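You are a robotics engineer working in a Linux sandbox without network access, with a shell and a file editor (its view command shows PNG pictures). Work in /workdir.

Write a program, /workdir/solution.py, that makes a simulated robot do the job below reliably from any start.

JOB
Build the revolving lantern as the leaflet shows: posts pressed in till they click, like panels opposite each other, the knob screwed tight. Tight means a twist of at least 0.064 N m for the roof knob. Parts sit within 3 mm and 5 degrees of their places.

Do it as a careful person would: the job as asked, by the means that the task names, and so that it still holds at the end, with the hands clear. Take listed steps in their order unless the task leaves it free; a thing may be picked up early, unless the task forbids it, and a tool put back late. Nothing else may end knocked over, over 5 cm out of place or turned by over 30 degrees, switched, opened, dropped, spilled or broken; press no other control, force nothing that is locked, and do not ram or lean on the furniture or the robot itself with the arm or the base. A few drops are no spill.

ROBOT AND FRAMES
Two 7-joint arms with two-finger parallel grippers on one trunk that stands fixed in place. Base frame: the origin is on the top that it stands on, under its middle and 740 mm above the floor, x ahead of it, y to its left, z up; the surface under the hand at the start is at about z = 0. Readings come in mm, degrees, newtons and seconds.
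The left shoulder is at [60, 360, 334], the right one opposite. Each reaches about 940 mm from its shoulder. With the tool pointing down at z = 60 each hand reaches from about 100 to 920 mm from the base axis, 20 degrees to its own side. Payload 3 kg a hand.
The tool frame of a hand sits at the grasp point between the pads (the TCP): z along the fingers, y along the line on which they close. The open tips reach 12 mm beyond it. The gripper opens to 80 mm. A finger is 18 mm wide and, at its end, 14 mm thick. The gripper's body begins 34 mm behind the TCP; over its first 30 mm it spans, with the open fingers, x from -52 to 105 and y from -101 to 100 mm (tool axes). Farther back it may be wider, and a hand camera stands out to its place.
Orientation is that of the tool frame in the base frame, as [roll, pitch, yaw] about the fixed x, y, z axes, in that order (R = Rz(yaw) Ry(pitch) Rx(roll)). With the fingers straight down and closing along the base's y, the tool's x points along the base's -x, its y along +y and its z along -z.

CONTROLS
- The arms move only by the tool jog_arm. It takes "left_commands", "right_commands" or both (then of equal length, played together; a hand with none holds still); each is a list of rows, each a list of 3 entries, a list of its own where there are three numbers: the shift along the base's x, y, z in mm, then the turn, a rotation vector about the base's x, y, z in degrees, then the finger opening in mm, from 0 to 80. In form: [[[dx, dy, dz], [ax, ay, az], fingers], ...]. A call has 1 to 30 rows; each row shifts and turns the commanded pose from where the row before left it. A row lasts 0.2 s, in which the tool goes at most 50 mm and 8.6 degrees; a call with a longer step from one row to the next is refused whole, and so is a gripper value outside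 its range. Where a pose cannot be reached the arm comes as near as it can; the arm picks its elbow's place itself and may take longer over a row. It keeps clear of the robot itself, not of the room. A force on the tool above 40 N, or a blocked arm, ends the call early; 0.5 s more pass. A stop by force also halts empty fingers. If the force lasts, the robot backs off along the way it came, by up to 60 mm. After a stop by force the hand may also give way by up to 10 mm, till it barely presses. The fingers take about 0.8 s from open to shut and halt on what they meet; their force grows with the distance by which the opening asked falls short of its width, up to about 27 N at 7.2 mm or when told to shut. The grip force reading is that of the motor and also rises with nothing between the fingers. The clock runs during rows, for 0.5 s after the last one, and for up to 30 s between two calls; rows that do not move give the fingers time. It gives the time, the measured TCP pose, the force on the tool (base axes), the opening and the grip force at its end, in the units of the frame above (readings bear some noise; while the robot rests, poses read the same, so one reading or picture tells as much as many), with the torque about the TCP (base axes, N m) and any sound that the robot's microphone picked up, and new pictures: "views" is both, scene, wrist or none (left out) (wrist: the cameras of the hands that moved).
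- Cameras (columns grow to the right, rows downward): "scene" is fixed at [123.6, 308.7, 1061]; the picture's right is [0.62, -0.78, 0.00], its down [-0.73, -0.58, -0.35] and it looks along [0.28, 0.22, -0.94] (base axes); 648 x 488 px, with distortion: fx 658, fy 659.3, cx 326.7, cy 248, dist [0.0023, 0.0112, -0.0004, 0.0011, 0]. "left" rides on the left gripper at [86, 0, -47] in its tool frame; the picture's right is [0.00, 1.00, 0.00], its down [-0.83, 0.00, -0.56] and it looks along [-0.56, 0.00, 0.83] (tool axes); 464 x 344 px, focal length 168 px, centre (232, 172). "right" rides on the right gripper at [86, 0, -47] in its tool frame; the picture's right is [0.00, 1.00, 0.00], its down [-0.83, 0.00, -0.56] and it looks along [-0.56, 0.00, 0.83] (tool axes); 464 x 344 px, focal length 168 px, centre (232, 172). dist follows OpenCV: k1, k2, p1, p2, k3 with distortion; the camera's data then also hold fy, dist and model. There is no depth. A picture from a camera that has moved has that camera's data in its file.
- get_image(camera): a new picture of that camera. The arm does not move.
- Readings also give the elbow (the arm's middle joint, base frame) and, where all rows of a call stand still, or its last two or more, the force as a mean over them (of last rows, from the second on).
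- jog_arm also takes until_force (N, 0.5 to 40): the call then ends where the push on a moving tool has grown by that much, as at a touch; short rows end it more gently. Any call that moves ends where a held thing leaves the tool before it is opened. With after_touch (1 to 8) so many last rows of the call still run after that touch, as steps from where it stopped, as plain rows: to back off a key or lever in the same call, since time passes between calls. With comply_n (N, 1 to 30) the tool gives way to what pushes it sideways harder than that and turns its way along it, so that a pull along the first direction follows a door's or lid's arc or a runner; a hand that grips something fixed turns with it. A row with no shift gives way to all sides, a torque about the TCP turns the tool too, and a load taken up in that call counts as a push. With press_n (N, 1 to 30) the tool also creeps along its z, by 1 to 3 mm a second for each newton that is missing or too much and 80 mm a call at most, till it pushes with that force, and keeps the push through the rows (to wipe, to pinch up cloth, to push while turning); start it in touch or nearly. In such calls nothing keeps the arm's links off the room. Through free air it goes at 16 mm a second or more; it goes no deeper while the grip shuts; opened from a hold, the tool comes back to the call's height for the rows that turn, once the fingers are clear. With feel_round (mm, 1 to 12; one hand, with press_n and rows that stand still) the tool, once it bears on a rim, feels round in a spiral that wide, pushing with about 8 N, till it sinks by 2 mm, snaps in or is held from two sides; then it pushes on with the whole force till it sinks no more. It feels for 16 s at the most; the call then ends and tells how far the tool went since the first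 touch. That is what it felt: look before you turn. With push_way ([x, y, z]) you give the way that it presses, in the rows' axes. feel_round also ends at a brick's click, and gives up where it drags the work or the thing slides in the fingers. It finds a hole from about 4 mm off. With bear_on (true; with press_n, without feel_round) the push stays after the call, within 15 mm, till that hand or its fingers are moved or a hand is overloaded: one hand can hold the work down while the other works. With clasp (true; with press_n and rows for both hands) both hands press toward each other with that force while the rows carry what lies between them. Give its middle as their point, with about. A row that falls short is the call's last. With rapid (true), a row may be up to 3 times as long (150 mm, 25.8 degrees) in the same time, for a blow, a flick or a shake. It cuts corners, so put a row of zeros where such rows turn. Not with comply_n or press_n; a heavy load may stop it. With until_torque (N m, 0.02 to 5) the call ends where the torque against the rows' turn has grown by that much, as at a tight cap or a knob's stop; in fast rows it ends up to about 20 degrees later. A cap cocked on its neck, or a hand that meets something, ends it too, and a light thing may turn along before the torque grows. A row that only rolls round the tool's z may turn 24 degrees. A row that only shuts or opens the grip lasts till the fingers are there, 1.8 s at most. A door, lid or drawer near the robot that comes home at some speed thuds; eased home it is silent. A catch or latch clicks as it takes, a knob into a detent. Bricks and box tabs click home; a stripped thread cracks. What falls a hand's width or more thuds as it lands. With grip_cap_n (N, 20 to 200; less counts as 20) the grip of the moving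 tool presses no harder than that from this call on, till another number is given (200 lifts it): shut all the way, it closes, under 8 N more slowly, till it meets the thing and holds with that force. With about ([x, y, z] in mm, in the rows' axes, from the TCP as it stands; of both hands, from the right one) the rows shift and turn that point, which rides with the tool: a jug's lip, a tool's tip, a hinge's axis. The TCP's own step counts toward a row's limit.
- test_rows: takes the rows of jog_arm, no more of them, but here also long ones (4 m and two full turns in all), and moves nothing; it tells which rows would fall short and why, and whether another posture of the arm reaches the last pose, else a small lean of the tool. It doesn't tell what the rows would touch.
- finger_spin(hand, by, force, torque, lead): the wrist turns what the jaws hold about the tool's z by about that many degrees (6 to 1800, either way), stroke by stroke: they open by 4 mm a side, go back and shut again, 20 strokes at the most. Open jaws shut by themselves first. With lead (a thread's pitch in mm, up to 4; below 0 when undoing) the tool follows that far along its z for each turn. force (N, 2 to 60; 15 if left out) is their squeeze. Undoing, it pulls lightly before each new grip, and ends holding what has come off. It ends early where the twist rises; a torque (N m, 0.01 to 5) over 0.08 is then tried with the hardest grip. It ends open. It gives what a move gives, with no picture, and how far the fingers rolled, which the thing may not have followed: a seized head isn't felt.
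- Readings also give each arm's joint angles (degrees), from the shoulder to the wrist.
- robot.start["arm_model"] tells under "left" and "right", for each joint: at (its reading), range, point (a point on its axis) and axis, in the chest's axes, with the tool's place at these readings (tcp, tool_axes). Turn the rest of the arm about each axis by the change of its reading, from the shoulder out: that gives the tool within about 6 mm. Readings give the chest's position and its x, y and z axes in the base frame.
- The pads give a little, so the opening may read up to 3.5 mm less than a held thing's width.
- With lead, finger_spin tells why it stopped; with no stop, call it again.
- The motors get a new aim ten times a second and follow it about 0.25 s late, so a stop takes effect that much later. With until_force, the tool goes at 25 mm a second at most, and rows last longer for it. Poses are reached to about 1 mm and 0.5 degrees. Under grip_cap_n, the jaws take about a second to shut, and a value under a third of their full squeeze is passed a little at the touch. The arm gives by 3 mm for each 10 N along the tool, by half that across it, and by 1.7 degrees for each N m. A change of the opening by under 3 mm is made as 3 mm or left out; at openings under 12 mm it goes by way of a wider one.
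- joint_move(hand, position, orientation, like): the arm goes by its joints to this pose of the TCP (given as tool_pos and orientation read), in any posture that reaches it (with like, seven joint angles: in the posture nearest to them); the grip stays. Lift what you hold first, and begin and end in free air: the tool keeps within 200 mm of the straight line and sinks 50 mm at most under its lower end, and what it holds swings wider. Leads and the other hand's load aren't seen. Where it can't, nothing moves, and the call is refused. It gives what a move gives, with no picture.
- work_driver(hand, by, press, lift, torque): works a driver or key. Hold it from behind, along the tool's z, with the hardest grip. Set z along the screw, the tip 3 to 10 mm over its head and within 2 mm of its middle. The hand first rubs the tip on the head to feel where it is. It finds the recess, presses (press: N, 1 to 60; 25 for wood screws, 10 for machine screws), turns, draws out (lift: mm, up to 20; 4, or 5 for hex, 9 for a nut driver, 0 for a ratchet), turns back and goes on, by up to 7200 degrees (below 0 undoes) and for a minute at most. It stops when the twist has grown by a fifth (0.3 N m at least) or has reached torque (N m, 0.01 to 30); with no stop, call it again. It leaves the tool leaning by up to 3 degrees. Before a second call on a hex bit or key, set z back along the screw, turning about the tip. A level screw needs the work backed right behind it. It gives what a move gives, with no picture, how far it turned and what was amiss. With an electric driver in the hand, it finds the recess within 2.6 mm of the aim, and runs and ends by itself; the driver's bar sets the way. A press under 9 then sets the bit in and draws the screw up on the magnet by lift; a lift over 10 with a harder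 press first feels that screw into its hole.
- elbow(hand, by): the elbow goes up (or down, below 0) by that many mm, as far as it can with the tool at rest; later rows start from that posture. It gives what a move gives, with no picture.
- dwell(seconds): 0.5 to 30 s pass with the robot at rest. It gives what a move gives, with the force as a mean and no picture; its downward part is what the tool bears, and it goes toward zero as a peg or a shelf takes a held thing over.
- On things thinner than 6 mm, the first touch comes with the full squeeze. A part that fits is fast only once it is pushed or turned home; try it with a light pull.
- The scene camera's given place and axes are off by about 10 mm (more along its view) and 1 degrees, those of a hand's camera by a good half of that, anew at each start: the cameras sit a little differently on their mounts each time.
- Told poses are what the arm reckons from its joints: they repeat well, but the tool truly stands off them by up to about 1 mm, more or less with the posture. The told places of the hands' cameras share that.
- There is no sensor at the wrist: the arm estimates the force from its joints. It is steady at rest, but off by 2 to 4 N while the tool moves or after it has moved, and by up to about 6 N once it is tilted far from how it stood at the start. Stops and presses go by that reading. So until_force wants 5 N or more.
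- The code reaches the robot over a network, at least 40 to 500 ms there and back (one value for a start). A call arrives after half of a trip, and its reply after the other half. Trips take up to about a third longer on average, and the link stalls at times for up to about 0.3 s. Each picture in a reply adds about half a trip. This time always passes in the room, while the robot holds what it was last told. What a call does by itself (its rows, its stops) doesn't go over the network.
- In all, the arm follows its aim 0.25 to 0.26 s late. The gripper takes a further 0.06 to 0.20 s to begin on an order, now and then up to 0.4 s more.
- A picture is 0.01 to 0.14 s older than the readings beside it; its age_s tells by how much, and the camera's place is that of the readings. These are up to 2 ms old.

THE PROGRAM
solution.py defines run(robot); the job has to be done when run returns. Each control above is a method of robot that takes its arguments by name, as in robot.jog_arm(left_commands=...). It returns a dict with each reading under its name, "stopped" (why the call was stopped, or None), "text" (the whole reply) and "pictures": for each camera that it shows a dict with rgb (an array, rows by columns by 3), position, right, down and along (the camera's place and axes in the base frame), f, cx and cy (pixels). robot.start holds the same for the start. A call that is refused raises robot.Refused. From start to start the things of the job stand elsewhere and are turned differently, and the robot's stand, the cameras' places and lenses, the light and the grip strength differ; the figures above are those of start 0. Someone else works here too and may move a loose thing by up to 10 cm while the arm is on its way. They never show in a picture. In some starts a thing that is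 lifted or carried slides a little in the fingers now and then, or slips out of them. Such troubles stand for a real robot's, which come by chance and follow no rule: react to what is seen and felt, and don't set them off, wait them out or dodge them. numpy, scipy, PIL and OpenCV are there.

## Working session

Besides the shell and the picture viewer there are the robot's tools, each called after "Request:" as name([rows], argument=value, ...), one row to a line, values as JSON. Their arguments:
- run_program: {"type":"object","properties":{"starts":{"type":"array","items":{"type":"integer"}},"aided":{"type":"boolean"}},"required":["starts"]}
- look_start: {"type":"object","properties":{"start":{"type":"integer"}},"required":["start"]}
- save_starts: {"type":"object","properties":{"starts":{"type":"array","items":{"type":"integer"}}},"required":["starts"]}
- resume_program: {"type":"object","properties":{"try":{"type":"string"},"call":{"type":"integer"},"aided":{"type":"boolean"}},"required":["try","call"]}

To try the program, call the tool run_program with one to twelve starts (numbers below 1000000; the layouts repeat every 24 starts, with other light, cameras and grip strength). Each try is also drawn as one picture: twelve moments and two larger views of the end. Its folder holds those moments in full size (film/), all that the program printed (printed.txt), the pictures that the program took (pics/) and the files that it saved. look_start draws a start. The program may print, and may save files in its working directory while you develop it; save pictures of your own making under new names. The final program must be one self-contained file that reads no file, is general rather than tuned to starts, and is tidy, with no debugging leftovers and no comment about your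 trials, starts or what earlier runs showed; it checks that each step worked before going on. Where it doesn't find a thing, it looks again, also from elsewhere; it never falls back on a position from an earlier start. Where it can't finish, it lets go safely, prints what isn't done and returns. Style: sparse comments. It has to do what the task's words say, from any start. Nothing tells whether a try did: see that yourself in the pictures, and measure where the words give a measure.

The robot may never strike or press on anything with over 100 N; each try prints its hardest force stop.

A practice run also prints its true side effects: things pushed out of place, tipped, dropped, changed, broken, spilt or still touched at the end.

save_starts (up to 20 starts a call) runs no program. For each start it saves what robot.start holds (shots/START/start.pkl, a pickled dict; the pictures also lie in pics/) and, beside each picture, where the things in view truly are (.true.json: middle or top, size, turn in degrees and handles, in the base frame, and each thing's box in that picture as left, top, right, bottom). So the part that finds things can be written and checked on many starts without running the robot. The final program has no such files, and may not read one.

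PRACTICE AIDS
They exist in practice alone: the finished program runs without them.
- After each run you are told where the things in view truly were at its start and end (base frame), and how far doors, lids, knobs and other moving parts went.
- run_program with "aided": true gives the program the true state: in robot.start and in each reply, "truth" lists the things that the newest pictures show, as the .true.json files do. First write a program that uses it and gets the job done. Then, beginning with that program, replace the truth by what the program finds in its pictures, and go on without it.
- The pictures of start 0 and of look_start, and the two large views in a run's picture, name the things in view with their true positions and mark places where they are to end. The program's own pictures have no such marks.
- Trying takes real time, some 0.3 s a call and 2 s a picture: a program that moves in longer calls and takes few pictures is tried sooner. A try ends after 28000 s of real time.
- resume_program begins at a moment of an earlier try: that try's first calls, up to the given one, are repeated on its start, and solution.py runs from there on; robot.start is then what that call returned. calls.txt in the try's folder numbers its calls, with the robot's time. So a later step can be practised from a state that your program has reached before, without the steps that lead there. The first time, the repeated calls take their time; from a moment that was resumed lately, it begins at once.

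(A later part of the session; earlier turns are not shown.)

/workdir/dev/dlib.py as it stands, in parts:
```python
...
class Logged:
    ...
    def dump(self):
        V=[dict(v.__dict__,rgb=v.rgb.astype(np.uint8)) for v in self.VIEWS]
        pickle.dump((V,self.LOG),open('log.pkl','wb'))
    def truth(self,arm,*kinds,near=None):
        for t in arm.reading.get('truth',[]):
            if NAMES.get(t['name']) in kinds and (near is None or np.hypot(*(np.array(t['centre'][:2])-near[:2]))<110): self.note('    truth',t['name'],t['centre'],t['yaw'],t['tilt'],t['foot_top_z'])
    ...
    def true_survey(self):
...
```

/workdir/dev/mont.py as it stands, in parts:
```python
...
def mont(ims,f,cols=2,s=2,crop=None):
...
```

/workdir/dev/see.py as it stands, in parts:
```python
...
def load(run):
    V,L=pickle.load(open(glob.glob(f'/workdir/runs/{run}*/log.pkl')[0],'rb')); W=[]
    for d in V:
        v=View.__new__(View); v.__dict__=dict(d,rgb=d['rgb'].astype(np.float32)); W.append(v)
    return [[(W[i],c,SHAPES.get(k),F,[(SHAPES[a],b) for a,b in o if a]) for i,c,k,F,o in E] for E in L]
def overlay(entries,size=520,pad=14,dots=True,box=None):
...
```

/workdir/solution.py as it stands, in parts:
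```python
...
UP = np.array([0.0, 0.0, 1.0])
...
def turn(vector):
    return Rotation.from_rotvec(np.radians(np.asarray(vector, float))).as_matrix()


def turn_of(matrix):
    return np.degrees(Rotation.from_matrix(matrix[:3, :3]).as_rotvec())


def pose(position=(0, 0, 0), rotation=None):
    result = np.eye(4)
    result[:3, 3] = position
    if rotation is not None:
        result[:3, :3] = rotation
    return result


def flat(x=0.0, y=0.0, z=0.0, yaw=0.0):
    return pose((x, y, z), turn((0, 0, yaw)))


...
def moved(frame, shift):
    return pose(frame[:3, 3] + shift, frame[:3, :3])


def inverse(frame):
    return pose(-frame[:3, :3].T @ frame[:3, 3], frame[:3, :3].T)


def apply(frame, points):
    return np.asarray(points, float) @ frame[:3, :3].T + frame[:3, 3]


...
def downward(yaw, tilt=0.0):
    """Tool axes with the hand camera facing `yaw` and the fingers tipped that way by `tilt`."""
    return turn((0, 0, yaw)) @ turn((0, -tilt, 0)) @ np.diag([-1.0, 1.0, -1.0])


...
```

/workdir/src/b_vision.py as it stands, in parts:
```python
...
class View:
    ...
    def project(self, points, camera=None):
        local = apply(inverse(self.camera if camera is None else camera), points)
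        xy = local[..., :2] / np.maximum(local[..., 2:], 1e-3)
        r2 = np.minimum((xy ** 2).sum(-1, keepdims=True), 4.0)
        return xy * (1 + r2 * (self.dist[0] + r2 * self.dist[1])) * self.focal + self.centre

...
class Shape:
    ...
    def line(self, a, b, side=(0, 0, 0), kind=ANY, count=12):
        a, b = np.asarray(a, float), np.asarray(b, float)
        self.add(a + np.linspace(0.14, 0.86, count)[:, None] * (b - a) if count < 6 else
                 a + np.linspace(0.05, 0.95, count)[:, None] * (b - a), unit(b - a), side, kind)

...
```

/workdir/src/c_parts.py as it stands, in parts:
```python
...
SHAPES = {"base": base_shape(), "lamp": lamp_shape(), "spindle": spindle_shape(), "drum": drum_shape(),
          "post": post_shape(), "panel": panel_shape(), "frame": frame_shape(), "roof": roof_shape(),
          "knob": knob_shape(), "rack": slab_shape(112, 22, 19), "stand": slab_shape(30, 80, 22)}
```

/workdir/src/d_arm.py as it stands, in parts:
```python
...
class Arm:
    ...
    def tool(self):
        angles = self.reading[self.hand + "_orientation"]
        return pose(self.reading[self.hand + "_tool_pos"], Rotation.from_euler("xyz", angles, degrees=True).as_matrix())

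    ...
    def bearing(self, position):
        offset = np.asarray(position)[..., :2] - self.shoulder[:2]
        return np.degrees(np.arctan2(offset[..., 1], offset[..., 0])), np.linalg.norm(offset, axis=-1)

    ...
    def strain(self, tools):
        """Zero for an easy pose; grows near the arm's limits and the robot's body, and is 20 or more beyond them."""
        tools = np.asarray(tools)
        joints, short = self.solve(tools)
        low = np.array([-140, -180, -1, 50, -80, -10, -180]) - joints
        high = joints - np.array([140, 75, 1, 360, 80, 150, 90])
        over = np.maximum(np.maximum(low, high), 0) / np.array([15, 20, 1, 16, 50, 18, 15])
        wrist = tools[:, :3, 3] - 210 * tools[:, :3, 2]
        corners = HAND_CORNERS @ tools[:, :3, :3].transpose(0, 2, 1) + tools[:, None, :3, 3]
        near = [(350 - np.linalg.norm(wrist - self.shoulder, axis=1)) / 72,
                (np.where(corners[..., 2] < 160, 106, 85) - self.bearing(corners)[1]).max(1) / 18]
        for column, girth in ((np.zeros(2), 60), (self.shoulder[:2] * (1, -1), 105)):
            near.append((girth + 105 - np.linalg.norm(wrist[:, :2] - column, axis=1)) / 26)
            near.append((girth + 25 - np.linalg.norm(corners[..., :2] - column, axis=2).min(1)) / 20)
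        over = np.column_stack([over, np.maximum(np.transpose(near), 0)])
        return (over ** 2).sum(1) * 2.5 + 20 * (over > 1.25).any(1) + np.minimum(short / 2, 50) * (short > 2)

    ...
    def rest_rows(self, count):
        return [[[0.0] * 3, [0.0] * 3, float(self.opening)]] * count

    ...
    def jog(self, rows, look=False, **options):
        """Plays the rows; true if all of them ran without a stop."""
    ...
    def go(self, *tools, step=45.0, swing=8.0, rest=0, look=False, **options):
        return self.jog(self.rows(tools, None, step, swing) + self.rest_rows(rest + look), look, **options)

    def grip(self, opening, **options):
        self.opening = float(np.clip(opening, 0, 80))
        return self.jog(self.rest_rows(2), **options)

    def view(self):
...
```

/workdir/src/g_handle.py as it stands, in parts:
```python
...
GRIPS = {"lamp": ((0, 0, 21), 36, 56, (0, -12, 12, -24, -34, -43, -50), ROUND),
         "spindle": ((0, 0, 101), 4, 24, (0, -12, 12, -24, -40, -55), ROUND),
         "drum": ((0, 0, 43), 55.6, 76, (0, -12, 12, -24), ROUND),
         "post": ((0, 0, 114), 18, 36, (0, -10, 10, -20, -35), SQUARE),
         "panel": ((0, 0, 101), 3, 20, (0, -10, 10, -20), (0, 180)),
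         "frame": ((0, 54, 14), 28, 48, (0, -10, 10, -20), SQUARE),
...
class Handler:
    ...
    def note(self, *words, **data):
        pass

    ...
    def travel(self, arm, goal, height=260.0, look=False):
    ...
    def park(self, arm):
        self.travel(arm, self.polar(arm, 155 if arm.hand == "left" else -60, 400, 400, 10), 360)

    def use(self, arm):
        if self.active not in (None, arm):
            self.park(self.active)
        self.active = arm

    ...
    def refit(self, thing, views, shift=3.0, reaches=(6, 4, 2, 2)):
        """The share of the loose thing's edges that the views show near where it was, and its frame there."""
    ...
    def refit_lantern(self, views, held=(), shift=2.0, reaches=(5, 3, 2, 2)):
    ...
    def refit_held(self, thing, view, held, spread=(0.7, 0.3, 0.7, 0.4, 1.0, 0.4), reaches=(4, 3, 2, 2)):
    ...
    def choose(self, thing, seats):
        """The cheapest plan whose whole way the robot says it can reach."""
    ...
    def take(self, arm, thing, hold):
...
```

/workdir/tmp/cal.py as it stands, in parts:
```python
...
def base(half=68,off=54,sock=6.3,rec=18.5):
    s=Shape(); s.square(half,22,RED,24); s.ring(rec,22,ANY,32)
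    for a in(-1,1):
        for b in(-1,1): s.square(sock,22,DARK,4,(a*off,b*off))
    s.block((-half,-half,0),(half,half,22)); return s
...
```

View /workdir/tmp/a.png

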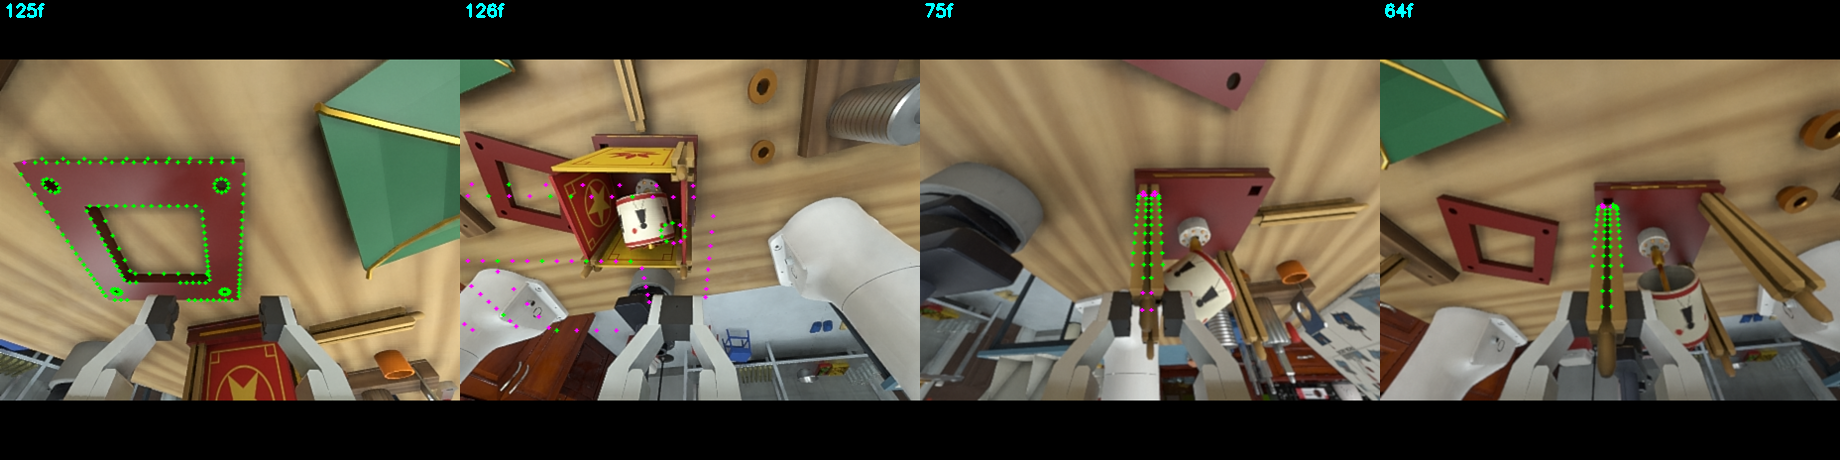

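```bash
cd /workdir; python3 - <<'E'
s=open('src/d_arm.py').read()
s=s.replace('''        for column, girth in ((np.zeros(2), 60), (self.shoulder[:2] * (1, -1), 105)):
            near.append((girth + 105 - np.linalg.norm(wrist[:, :2] - column, axis=1)) / 26)
            near.append((girth + 25 - np.linalg.norm(corners[..., :2] - column, axis=2).min(1)) / 20)''','''        column = self.shoulder[:2] * (1, -1)
        near.append((210 - np.linalg.norm(wrist[:, :2] - column, axis=1)) / 26)
        near.append((130 - np.linalg.norm(corners[..., :2] - column, axis=2).min(1)) / 20)
        near.append((85 - np.linalg.norm(corners[..., :2], axis=2).min(1)) / 30)''')
open('src/d_arm.py','w').write(s)
s=open('src/g_handle.py').read()
s=s.replace('155 if arm.hand == "left" else -60, 400, 400, 10), 360)','155 if arm.hand == "left" else -60, 480, 360, -30), 360)')
open('src/g_handle.py','w').write(s)
E
cat > dev/e8.py <<'E'
exec_ = None
class Dev(Logged,Handler):
    def track(self,arm):
        self.use(arm); g=moved(self.base.frame@pose((0,0,0),downward(0)),(0,0,200)); g[:3,:3]=downward(arm.bearing(g[:3,3])[0])
        self.travel(arm,g,260); C=arm.tool.copy(); rng=np.random.default_rng(1)
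        Z=[0,0,0]
        for d,t,n in [(Z,Z,1),([0,0,-10],Z,2),([0,0,-10],Z,2),([0,0,10],Z,2),([.5,0,0],Z,1),([.5,0,0],Z,1),([.5,0,0],Z,1),([-.5,0,0],Z,1),([-.5,0,0],Z,1),([-.5,0,0],Z,1),([0,1,0],Z,1),([0,-1,0],Z,1),
                  (Z,[.3,0,0],1),(Z,[.3,0,0],1),(Z,[-.3,0,0],1),(Z,[-.3,0,0],1),(Z,[0,.3,0],1),(Z,[0,.3,0],1),(Z,[0,-.3,0],1),(Z,[0,-.3,0],1),(Z,Z,5),([0,0,-2],Z,1),([0,0,-2],Z,1),([0,0,-2],Z,1),([0,0,-2],Z,1),([0,0,-40],Z,8),([0,0,-20],Z,20)]:
            arm.jog([[list(np.divide(d,n)),list(np.divide(t,n)),arm.opening]]*n); C=pose(C[:3,3]+d,turn(t)@C[:3,:3])
            e=arm.tool; self.note(d,t,'err',(e-C)[:3,3].round(1),turn_of(e[:3,:3]@C[:3,:3].T).round(1),'tip',(apply(e,(0,0,114))-apply(C,(0,0,114)))[:2].round(1),arm.joints)
    def put(self,thing,seats,entry,push):
        arm,hold,j,spin=self.choose(thing,[self.base.frame@s for s in seats])
        held=self.take(arm,thing,hold); seat=seats[j]@spin
        goal=lambda up: moved(self.base.frame@seat,up*UP)@inverse(held)
        self.travel(arm,goal(entry+60),170+hold[2,3],look=True)
        for up in (entry+12,entry+5,None):
            v=arm.view(); self.refit_held(thing,v,held); self.refit_lantern([v],[(thing,v.tool@held)])
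            if up: arm.go(goal(up),step=12,rest=1,look=True)
        arm.go(goal(-1.5),step=4,until_force=7); self.note('in',(arm.tool@held)[2,3],arm=arm)
        for p in push:
            arm.jog(arm.rest_rows(10),press_n=p,push_way=[0,0,-1]); self.note('press',(arm.tool@held)[2,3],arm=arm)
        arm.jog(arm.rest_rows(1),look=True); self.refit_held(thing,arm.view(),held)
        arm.grip(GRIPS[thing.kind][1]+12); thing.frame=self.base.frame@seat
        arm.go(moved(arm.tool,40*UP),step=15,look=True); self.truth(arm,thing.kind,'base','lamp',near=self.base.place)
        self.refit(thing,[arm.view()]); thing.seat=seat
        return arm
    def main(self):
        self.true_survey(); self.track(self.arms[1])
        of=lambda k,c=None:[t for t in self.things if t.kind==k and t.seat is None and t.colour==c]
        self.put(of('lamp')[0],[flat(z=14)],8,[10,24])
        arm=self.put(of('spindle')[0],[flat(z=20)],18,[8,16,28])
def run(robot):
    d=Dev(robot)
    try: d.main()
    except Exception: traceback.print_exc()
    d.dump()
E
cat src/[a-g]_*.py dev/dlib.py dev/e8.py > solution.py
```

```text
(no output)
```

Request:
run_program(starts=[41], aided=true)

```text
start 41: the program ran to its end; ended at 239 s after 125 calls; force stops 0; side effects: none; picture: runs/011_start41/film.png
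truly, at the start (base frame, mm): lantern base middle [226.0, -84.0, 11.0], turned 166.0 degrees; red lantern panel middle [402.0, 401.0, 59.0], turned -92.0 degrees; yellow lantern panel middle [482.0, 398.0, 59.0], turned -92.0 degrees; red lantern panel middle [442.0, 399.0, 59.0], turned -92.0 degrees; yellow lantern panel middle [522.0, 396.0, 59.0], turned -92.0 degrees; round lamp middle [260.0, 371.0, 12.0], turned -59.0 degrees; brass spindle middle [240.0, 260.0, 56.0], turned -90.0 degrees; picture drum middle [409.0, -96.0, 29.0], turned -122.0 degrees; top frame middle [250.0, 121.0, 6.0], turned -123.0 degrees; lantern roof middle [451.0, 79.0, 36.0], turned -89.0 degrees; grooved post middle [420.0, 260.0, 75.0], turned -90.0 degrees; grooved post middle [375.0, 260.0, 75.0], turned -90.0 degrees; grooved post middle [330.0, 260.0, 75.0], turned -90.0 degrees; grooved post middle [285.0, 260.0, 75.0], turned -90.0 degrees; roof knob middle [503.0, 221.0, 13.0], turned -81.0 degrees; lantern leaflet middle [650.0, 117.0, 133.0], turned -89.0 degrees
truly, at the end (base frame, mm): lantern base middle [226.0, -84.0, 11.0], turned 166.0 degrees; red lantern panel middle [402.0, 401.0, 59.0], turned -92.0 degrees; yellow lantern panel middle [482.0, 398.0, 59.0], turned -92.0 degrees; red lantern panel middle [442.0, 399.0, 59.0], turned -92.0 degrees; yellow lantern panel middle [522.0, 396.0, 59.0], turned -92.0 degrees; round lamp middle [227.0, -83.0, 26.0], turned 66.0 degrees; brass spindle middle [227.0, -83.0, 72.0], turned -104.0 degrees; picture drum middle [409.0, -96.0, 29.0], turned -122.0 degrees; top frame middle [250.0, 121.0, 6.0], turned -123.0 degrees; lantern roof middle [451.0, 79.0, 36.0], turned -89.0 degrees; grooved post middle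 [420.0, 260.0, 75.0], turned -90.0 degrees; grooved post middle [375.0, 260.0, 75.0], turned -90.0 degrees; grooved post middle [330.0, 260.0, 75.0], turned -90.0 degrees; grooved post middle [285.0, 260.0, 75.0], turned -90.0 degrees; roof knob middle [503.0, 221.0, 13.0], turned -81.0 degrees; bronze bush middle [235.0, -250.0, 11.0], turned -90.0 degrees
```

```bash
cd /workdir; cat runs/011*/notes.txt | grep -v 'lantern \[' | sed 's/stopped in row \([0-9]*\).*asked;.*/STOP\1/; s/ M\[[^]]*\]//' | cut -c1-170
```

```text
#0 lens left [-0.67  2.15 -5.41 -0.14 -0.22 -0.26  0.06 -0.11 -0.5 ] 0.97
#1 lens right [-0.33  0.94 -0.43 -0.18  0.18  0.75 -0.12  0.17  0.1 ] 0.95
#2 survey
[0, 0, 0] [0, 0, 0] err [ 0.3 -0.1  0.2] [0. 0. 0.] tip [ 0.3 -0.1] [ 46.1 -28.4  15.5 168.2  11.2  39.7  -7.9]
[0, 0, -10] [0, 0, 0] err [ 0.2 -0.2  0. ] [0. 0. 0.] tip [ 0.2 -0.2] [ 46.  -26.5  15.8 168.7  11.3  37.4  -7.8]
[0, 0, -10] [0, 0, 0] err [0.1 0.  0. ] [0. 0. 0.] tip [0.1 0. ] [ 45.8 -24.6  16.1 169.1  11.3  35.   -7.8]
[0, 0, 10] [0, 0, 0] err [ 0.7  0.6 -0.1] [0. 0. 0.] tip [0.7 0.6] [ 45.9 -26.3  15.8 168.6  11.3  37.3  -7.8]
[0.5, 0, 0] [0, 0, 0] err [ 0.2  0.6 -0.2] [0. 0. 0.] tip [0.2 0.6] [ 45.9 -26.3  15.8 168.6  11.3  37.3  -7.8]
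[0.5, 0, 0] [0, 0, 0] err [ 0.5 -0.2 -0.4] [0. 0. 0.] tip [ 0.5 -0.2] [ 45.8 -26.3  15.7 168.6  11.2  37.3  -8. ]
[0.5, 0, 0] [0, 0, 0] err [-0.1 -0.1 -0.4] [0. 0. 0.] tip [-0.1 -0.1] [ 45.8 -26.3  15.7 168.6  11.2  37.3  -8. ]
[-0.5, 0, 0] [0, 0, 0] err [ 0.4 -0.1 -0.4] [0. 0. 0.] tip [ 0.4 -0.1] [ 45.8 -26.3  15.7 168.6  11.2  37.3  -8. ]
[-0.5, 0, 0] [0, 0, 0] err [ 0.9 -0.1 -0.4] [0. 0. 0.] tip [ 0.9 -0.1] [ 45.8 -26.3  15.7 168.6  11.2  37.3  -8. ]
[-0.5, 0, 0] [0, 0, 0] err [ 0.5  0.3 -0.5] [0. 0. 0.] tip [0.5 0.3] [ 45.9 -26.3  15.9 168.6  11.3  37.2  -7.8]
[0, 1, 0] [0, 0, 0] err [ 0.6 -0.7 -0.5] [0. 0. 0.] tip [ 0.6 -0.7] [ 45.9 -26.3  15.8 168.6  11.3  37.2  -7.8]
[0, -1, 0] [0, 0, 0] err [ 0.6  0.3 -0.5] [0. 0. 0.] tip [0.6 0.3] [ 45.9 -26.3  15.8 168.6  11.3  37.2  -7.8]
[0, 0, 0] [0.3, 0, 0] err [ 0.6  0.3 -0.5] [-0.3  0.  -0. ] tip [ 0.6 -0.3] [ 45.9 -26.3  15.8 168.6  11.3  37.2  -7.8]
[0, 0, 0] [0.3, 0, 0] err [0.5 0.  0. ] [0.1 0.  0. ] tip [0.4 0.2] [ 46.3 -26.6  15.3 169.   12.   36.8  -8.5]
[0, 0, 0] [-0.3, 0, 0] err [0.6 0.1 0. ] [0.4 0.  0. ] tip [0.5 0.9] [ 46.3 -26.6  15.4 169.   11.9  36.8  -8.5]
[0, 0, 0] [-0.3, 0, 0] err [0.6 0.2 0. ] [-0.1 -0.1 -0. ] tip [0.8 0.1] [ 45.9 -26.4  15.9 168.6  11.3  37.4  -7.8]
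[0, 0, 0] [0, 0.3, 0] err [0.5 0.2 0. ] [ 0.  -0.3 -0. ] tip [1.1 0.2] [ 45.9 -26.4  15.8 168.6  11.3  37.4  -7.8]
[0, 0, 0] [0, 0.3, 0] err [0.7 0.2 0. ] [-0.1  0.  -0. ] tip [0.6 0. ] [ 46.  -26.1  15.4 168.2  11.7  37.9  -8.4]
[0, 0, 0] [0, -0.3, 0] err [ 0.7  0.2 -0.1] [-0.1  0.3 -0. ] tip [0. 0.] [ 46.  -26.1  15.4 168.3  11.6  37.9  -8.4]
[0, 0, 0] [0, -0.3, 0] err [ 0.5  0.2 -0.1] [ 0. -0. -0.] tip [0.5 0.2] [ 45.9 -26.4  15.8 168.6  11.3  37.3  -7.8]
[0, 0, 0] [0, 0, 0] err [ 0.5  0.2 -0.1] [ 0. -0. -0.] tip [0.5 0.2] [ 45.9 -26.4  15.8 168.6  11.3  37.3  -7.8]
[0, 0, -2] [0, 0, 0] err [0.5 0.2 0. ] [ 0. -0. -0.] tip [0.5 0.2] [ 45.9 -26.   15.9 168.7  11.3  36.9  -7.8]
[0, 0, -2] [0, 0, 0] err [0.7 0.3 0. ] [ 0. -0. -0.] tip [0.7 0.3] [ 45.8 -25.6  16.  168.8  11.3  36.4  -7.8]
[0, 0, -2] [0, 0, 0] err [ 0.9  0.4 -0.1] [ 0. -0. -0.] tip [0.9 0.4] [ 45.8 -25.2  16.  168.9  11.3  35.9  -7.8]
[0, 0, -2] [0, 0, 0] err [0.8 0.3 0.3] [ 0. -0. -0.] tip [0.8 0.3] [ 45.8 -24.9  16.1 168.9  11.3  35.5  -7.8]
[0, 0, -40] [0, 0, 0] err [ 0.4  0.3 -0.1] [ 0. -0. -0.] tip [0.4 0.3] [ 44.7 -16.   17.4 170.   10.7  25.6  -7.1]
[0, 0, -20] [0, 0, 0] err [0.  0.2 0.2] [ 0. -0. -0.] tip [0.  0.2] [ 43.8 -11.2  18.2 170.2   9.5  20.7  -6.3]
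  no right 1.56 0.00
  no right 1.56 0.00
  no right 1.56 0.00
  no right 1.56 0.00
  no right 2.02 12.00
  no right 2.02 12.00
  no right 2.40 12.00
  no right 2.40 12.00
  no right 2.56 12.00
  no right 2.56 12.00
  no right 2.61 12.00
  no right 2.61 12.00
== lamp left 6.13 tilt 34.00 0
#3 refit lamp [ 1.15  0.18  0.25  0.   -0.   -0.  ] 0.97 [0.15 0.18 0.64]
#4 refit lamp [-0.26 -0.25  0.48  0.    0.   -0.  ] 0.96 [0.1  0.13 0.46]
down l t149 [261.3 371.3  24.3] F[-0.5  1.   0.5] gap 56.1/0 
shut l t150 [261.3 371.3  24.4] F[-0.4  0.8  0.7] gap 33.7/38 
lifted l t152 [261.8 371.   49.2] F[-2.   0.4 -0.9] gap 33.7/38 
#5 held lamp [ 0.97  0.13  0.88  0.   -0.15  0.  ] 0.90 [0.47 0.13 0.41]
#7 held lamp [ 1.05  0.09  0.85 -0.01 -0.24 -0.  ] 0.90 [0.47 0.13 0.41]
#9 held lamp [ 1.    0.08  0.88  0.01 -0.35  0.01] 0.90 [0.47 0.13 0.41]
in 14.83 l t169 [226.  -84.5  38.4] F[-0.2 -1.8  0.3] gap 32.7/37 STOP4
press 14.83 l t172 [225.9 -84.9  38.4] F[-2.3  0.3 10.5] gap 32.7/38 
press 14.74 l t174 [225.8 -85.   38.3] F[-0.2  1.8 24.4] gap 32.7/38 
#11 held lamp [ 1.16  0.04  0.72 -0.   -0.1  -0.  ] 0.90 [0.48 0.13 0.41]
    truth lantern base [226.0, -84.0, 11.0] 166.00 0 [0.0, 22.0]
    truth round lamp [227.0, -85.0, 26.0] 67.00 0 [14.0, 38.0]
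#12 refit lamp [ 1.31 -0.85  0.92 -0.    0.   -0.  ] 0.91 [0.17 0.09 0.45]
  no right 1.48 0.00
  no right 1.48 0.00
== spindle right 1.48 tilt 0.00 0
#13 refit spindle [-1.04  0.3  -0.09  0.21  0.68 -0.  ] 0.85 [0.83 0.34 0.69]
#14 refit spindle [-0.06 -0.11  0.15 -0.04 -0.06  0.  ] 0.86 [0.82 0.32 0.62]
down r t210 [240.1 260.6 104.7] F[0.6 0.  0.6] gap 23.8/0 
shut r t211 [240.1 260.5 104.9] F[ 0.7 -0.4  1.3] gap 2.6/38 
lifted r t213 [239.7 259.9 129.2] F[-1.3  0.6 -1.1] gap 2.6/38 
#15 held spindle [-0.38 -0.1  -0.17 -0.14 -0.67 -0.  ] 0.96 [0.61 0.17 0.61]
#17 held spindle [ 0.08 -0.08  0.64  0.01 -0.37  0.  ] 0.93 [0.6  0.16 0.6 ]
#19 held spindle [ 0.02 -0.01  0.58 -0.01 -0.67 -0.  ] 0.91 [0.6  0.17 0.6 ]
in 20.06 r t226 [226.6 -84.  120.7] F[0.5 1.  1.5] gap 2.6/38 STOP7
press 19.96 r t228 [226.2 -83.7 120.6] F[-0.2  1.1  6.1] gap 2.6/38 
press 19.56 r t231 [226.2 -82.6 120.2] F[-0.4  0.7 14.5] gap 2.6/38 
press 19.36 r t234 [227.  -81.8 120. ] F[-1.6 -0.1 27.2] gap 3.0/38 
#21 held spindle [-0.21  0.25  0.22 -0.62 -0.16  0.  ] 0.94 [0.6  0.19 0.6 ]
    truth lantern base [226.0, -84.0, 11.0] 166.00 0 [0.0, 22.0]
    truth round lamp [227.0, -83.0, 26.0] 66.00 0 [14.0, 38.0]
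    truth brass spindle [227.0, -83.0, 72.0] -104.00 0 [20.0, 124.0]
#22 refit spindle [ 0.65  1.81 -0.3  -0.12 -0.11  0.  ] 0.94 [0.53 0.25 0.63]
```

```bash
cd /workdir; cat >> dev/see.py <<'E'
def ortho(v,cam,F,xr,yr,s=8,grid=10):
    xs=np.arange(xr[0],xr[1],1/s); ys=np.arange(yr[1],yr[0],-1/s)
    P=F[:3,3]+xs[None,:,None]*F[:3,0]+ys[:,None,None]*F[:3,1]
    im=cv2.remap(v.rgb[:,:,::-1].astype(np.uint8),v.project(P,cam).astype(np.float32),None,cv2.INTER_CUBIC)
    for y in range(int(np.ceil(yr[0]/grid)*grid),int(yr[1]),grid):
        r=int((yr[1]-y)*s); cv2.line(im,(0,r),(14,r),(255,255,0),1); cv2.putText(im,str(y),(16,r+4),0,0.4,(255,255,0),1)
    for x in range(int(np.ceil(xr[0]/grid)*grid),int(xr[1]),grid):
        c=int((x-xr[0])*s); cv2.line(im,(c,im.shape[0]-12),(c,im.shape[0]),(255,255,0),1); cv2.putText(im,str(x),(c-6,im.shape[0]-14),0,0.4,(255,255,0),1)
    return im
E
python3 - <<'E'
import sys; sys.argv=['x']; __name__='m'
exec(open('dev/see.py').read())
ims=[]
for run in ('010','011'):
    L=load(run)
    for k in (0,1):
        v,c=L[k][1][:2]; F=v.tool@pose((9,v.gap/2,0),np.array([[0,0,1],[1,0,0],[0,1,0.]]))
        ims.append((run+v.hand+' %.1f'%v.gap,ortho(v,c,F,(-14,32),(-34,22),9)))
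    for k in (0,3):
        v,c=L[2][k][:2]; F=v.tool@pose((9,0,0),np.array([[0,0,1],[1,0,0],[0,1,0.]]))
        ims.append((run+v.hand+' %.1f'%v.gap,ortho(v,c,F,(-23,23),(-34,22),9)))
mont(ims,'tmp/a.png',4,1)
E
```

```text
(no output)
```

View /workdir/tmp/a.png

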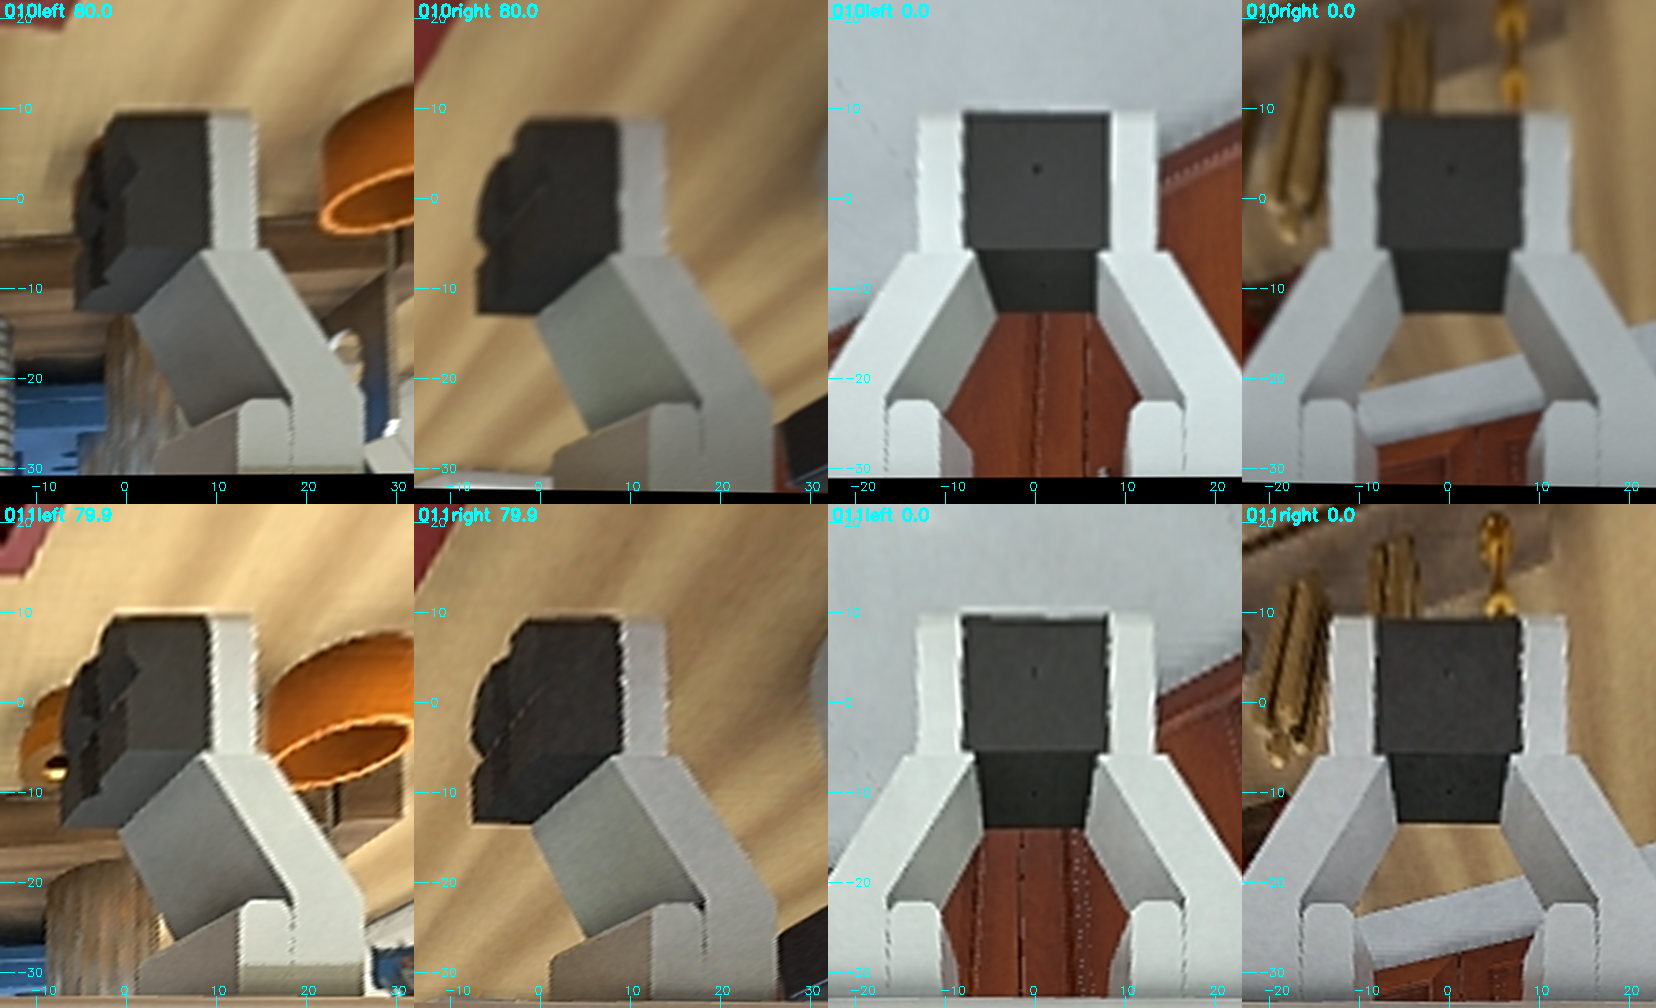

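```bash
cd /workdir; python3 - <<'E'
import sys; sys.argv=['x']; __name__='m'
exec(open('dev/see.py').read())
L=load('010'); M=load('011')
def face(e,off,xr,yr,s=6,square=True):
    v,c,sh,F,_=e; d=apply(inverse(F),c[:3,3]); a=np.degrees(np.arctan2(d[1],d[0])); a=round(a/90)*90 if square else a
    G=F@flat(yaw=a)@pose((off,0,0),np.array([[0,0,1],[1,0,0],[0,1,0.]]))
    return ortho(v,c,G,xr,yr,s)
ims=[]
for k in (38,49,60): ims.append(('held%d'%k,face(L[k][0],9,(-16,16),(-15,145))))
ims.append(('rack70',face(L[70][-1],9,(-16,16),(-15,145))))
E=[e for e in L[76] if e[2] is SHAPES['post']]
for e in E[:2]: ims.append(('base',face(e,9,(-16,16),(-15,145))))
ims.append(('sp15',face(M[15][0],0,(-16,16),(-15,145),square=False)))
ims.append(('sp14',face(M[14][-1],0,(-16,16),(-15,145),square=False)))
e=[e for e in L[39] if e[2] is SHAPES['spindle']][0]; ims.append(('sp39',face(e,0,(-16,16),(-15,145),square=False)))
mont(ims,'tmp/a.png',9,1)
mont([('fallen',overlay(L[125],520,dots=False,box=(365,265,62))),('stand',overlay(L[81],520)),('held',overlay(L[86],520,dots=False,box=(232,200,90)))],'tmp/b.png',3,1)
E
```

```text
(no output)
```

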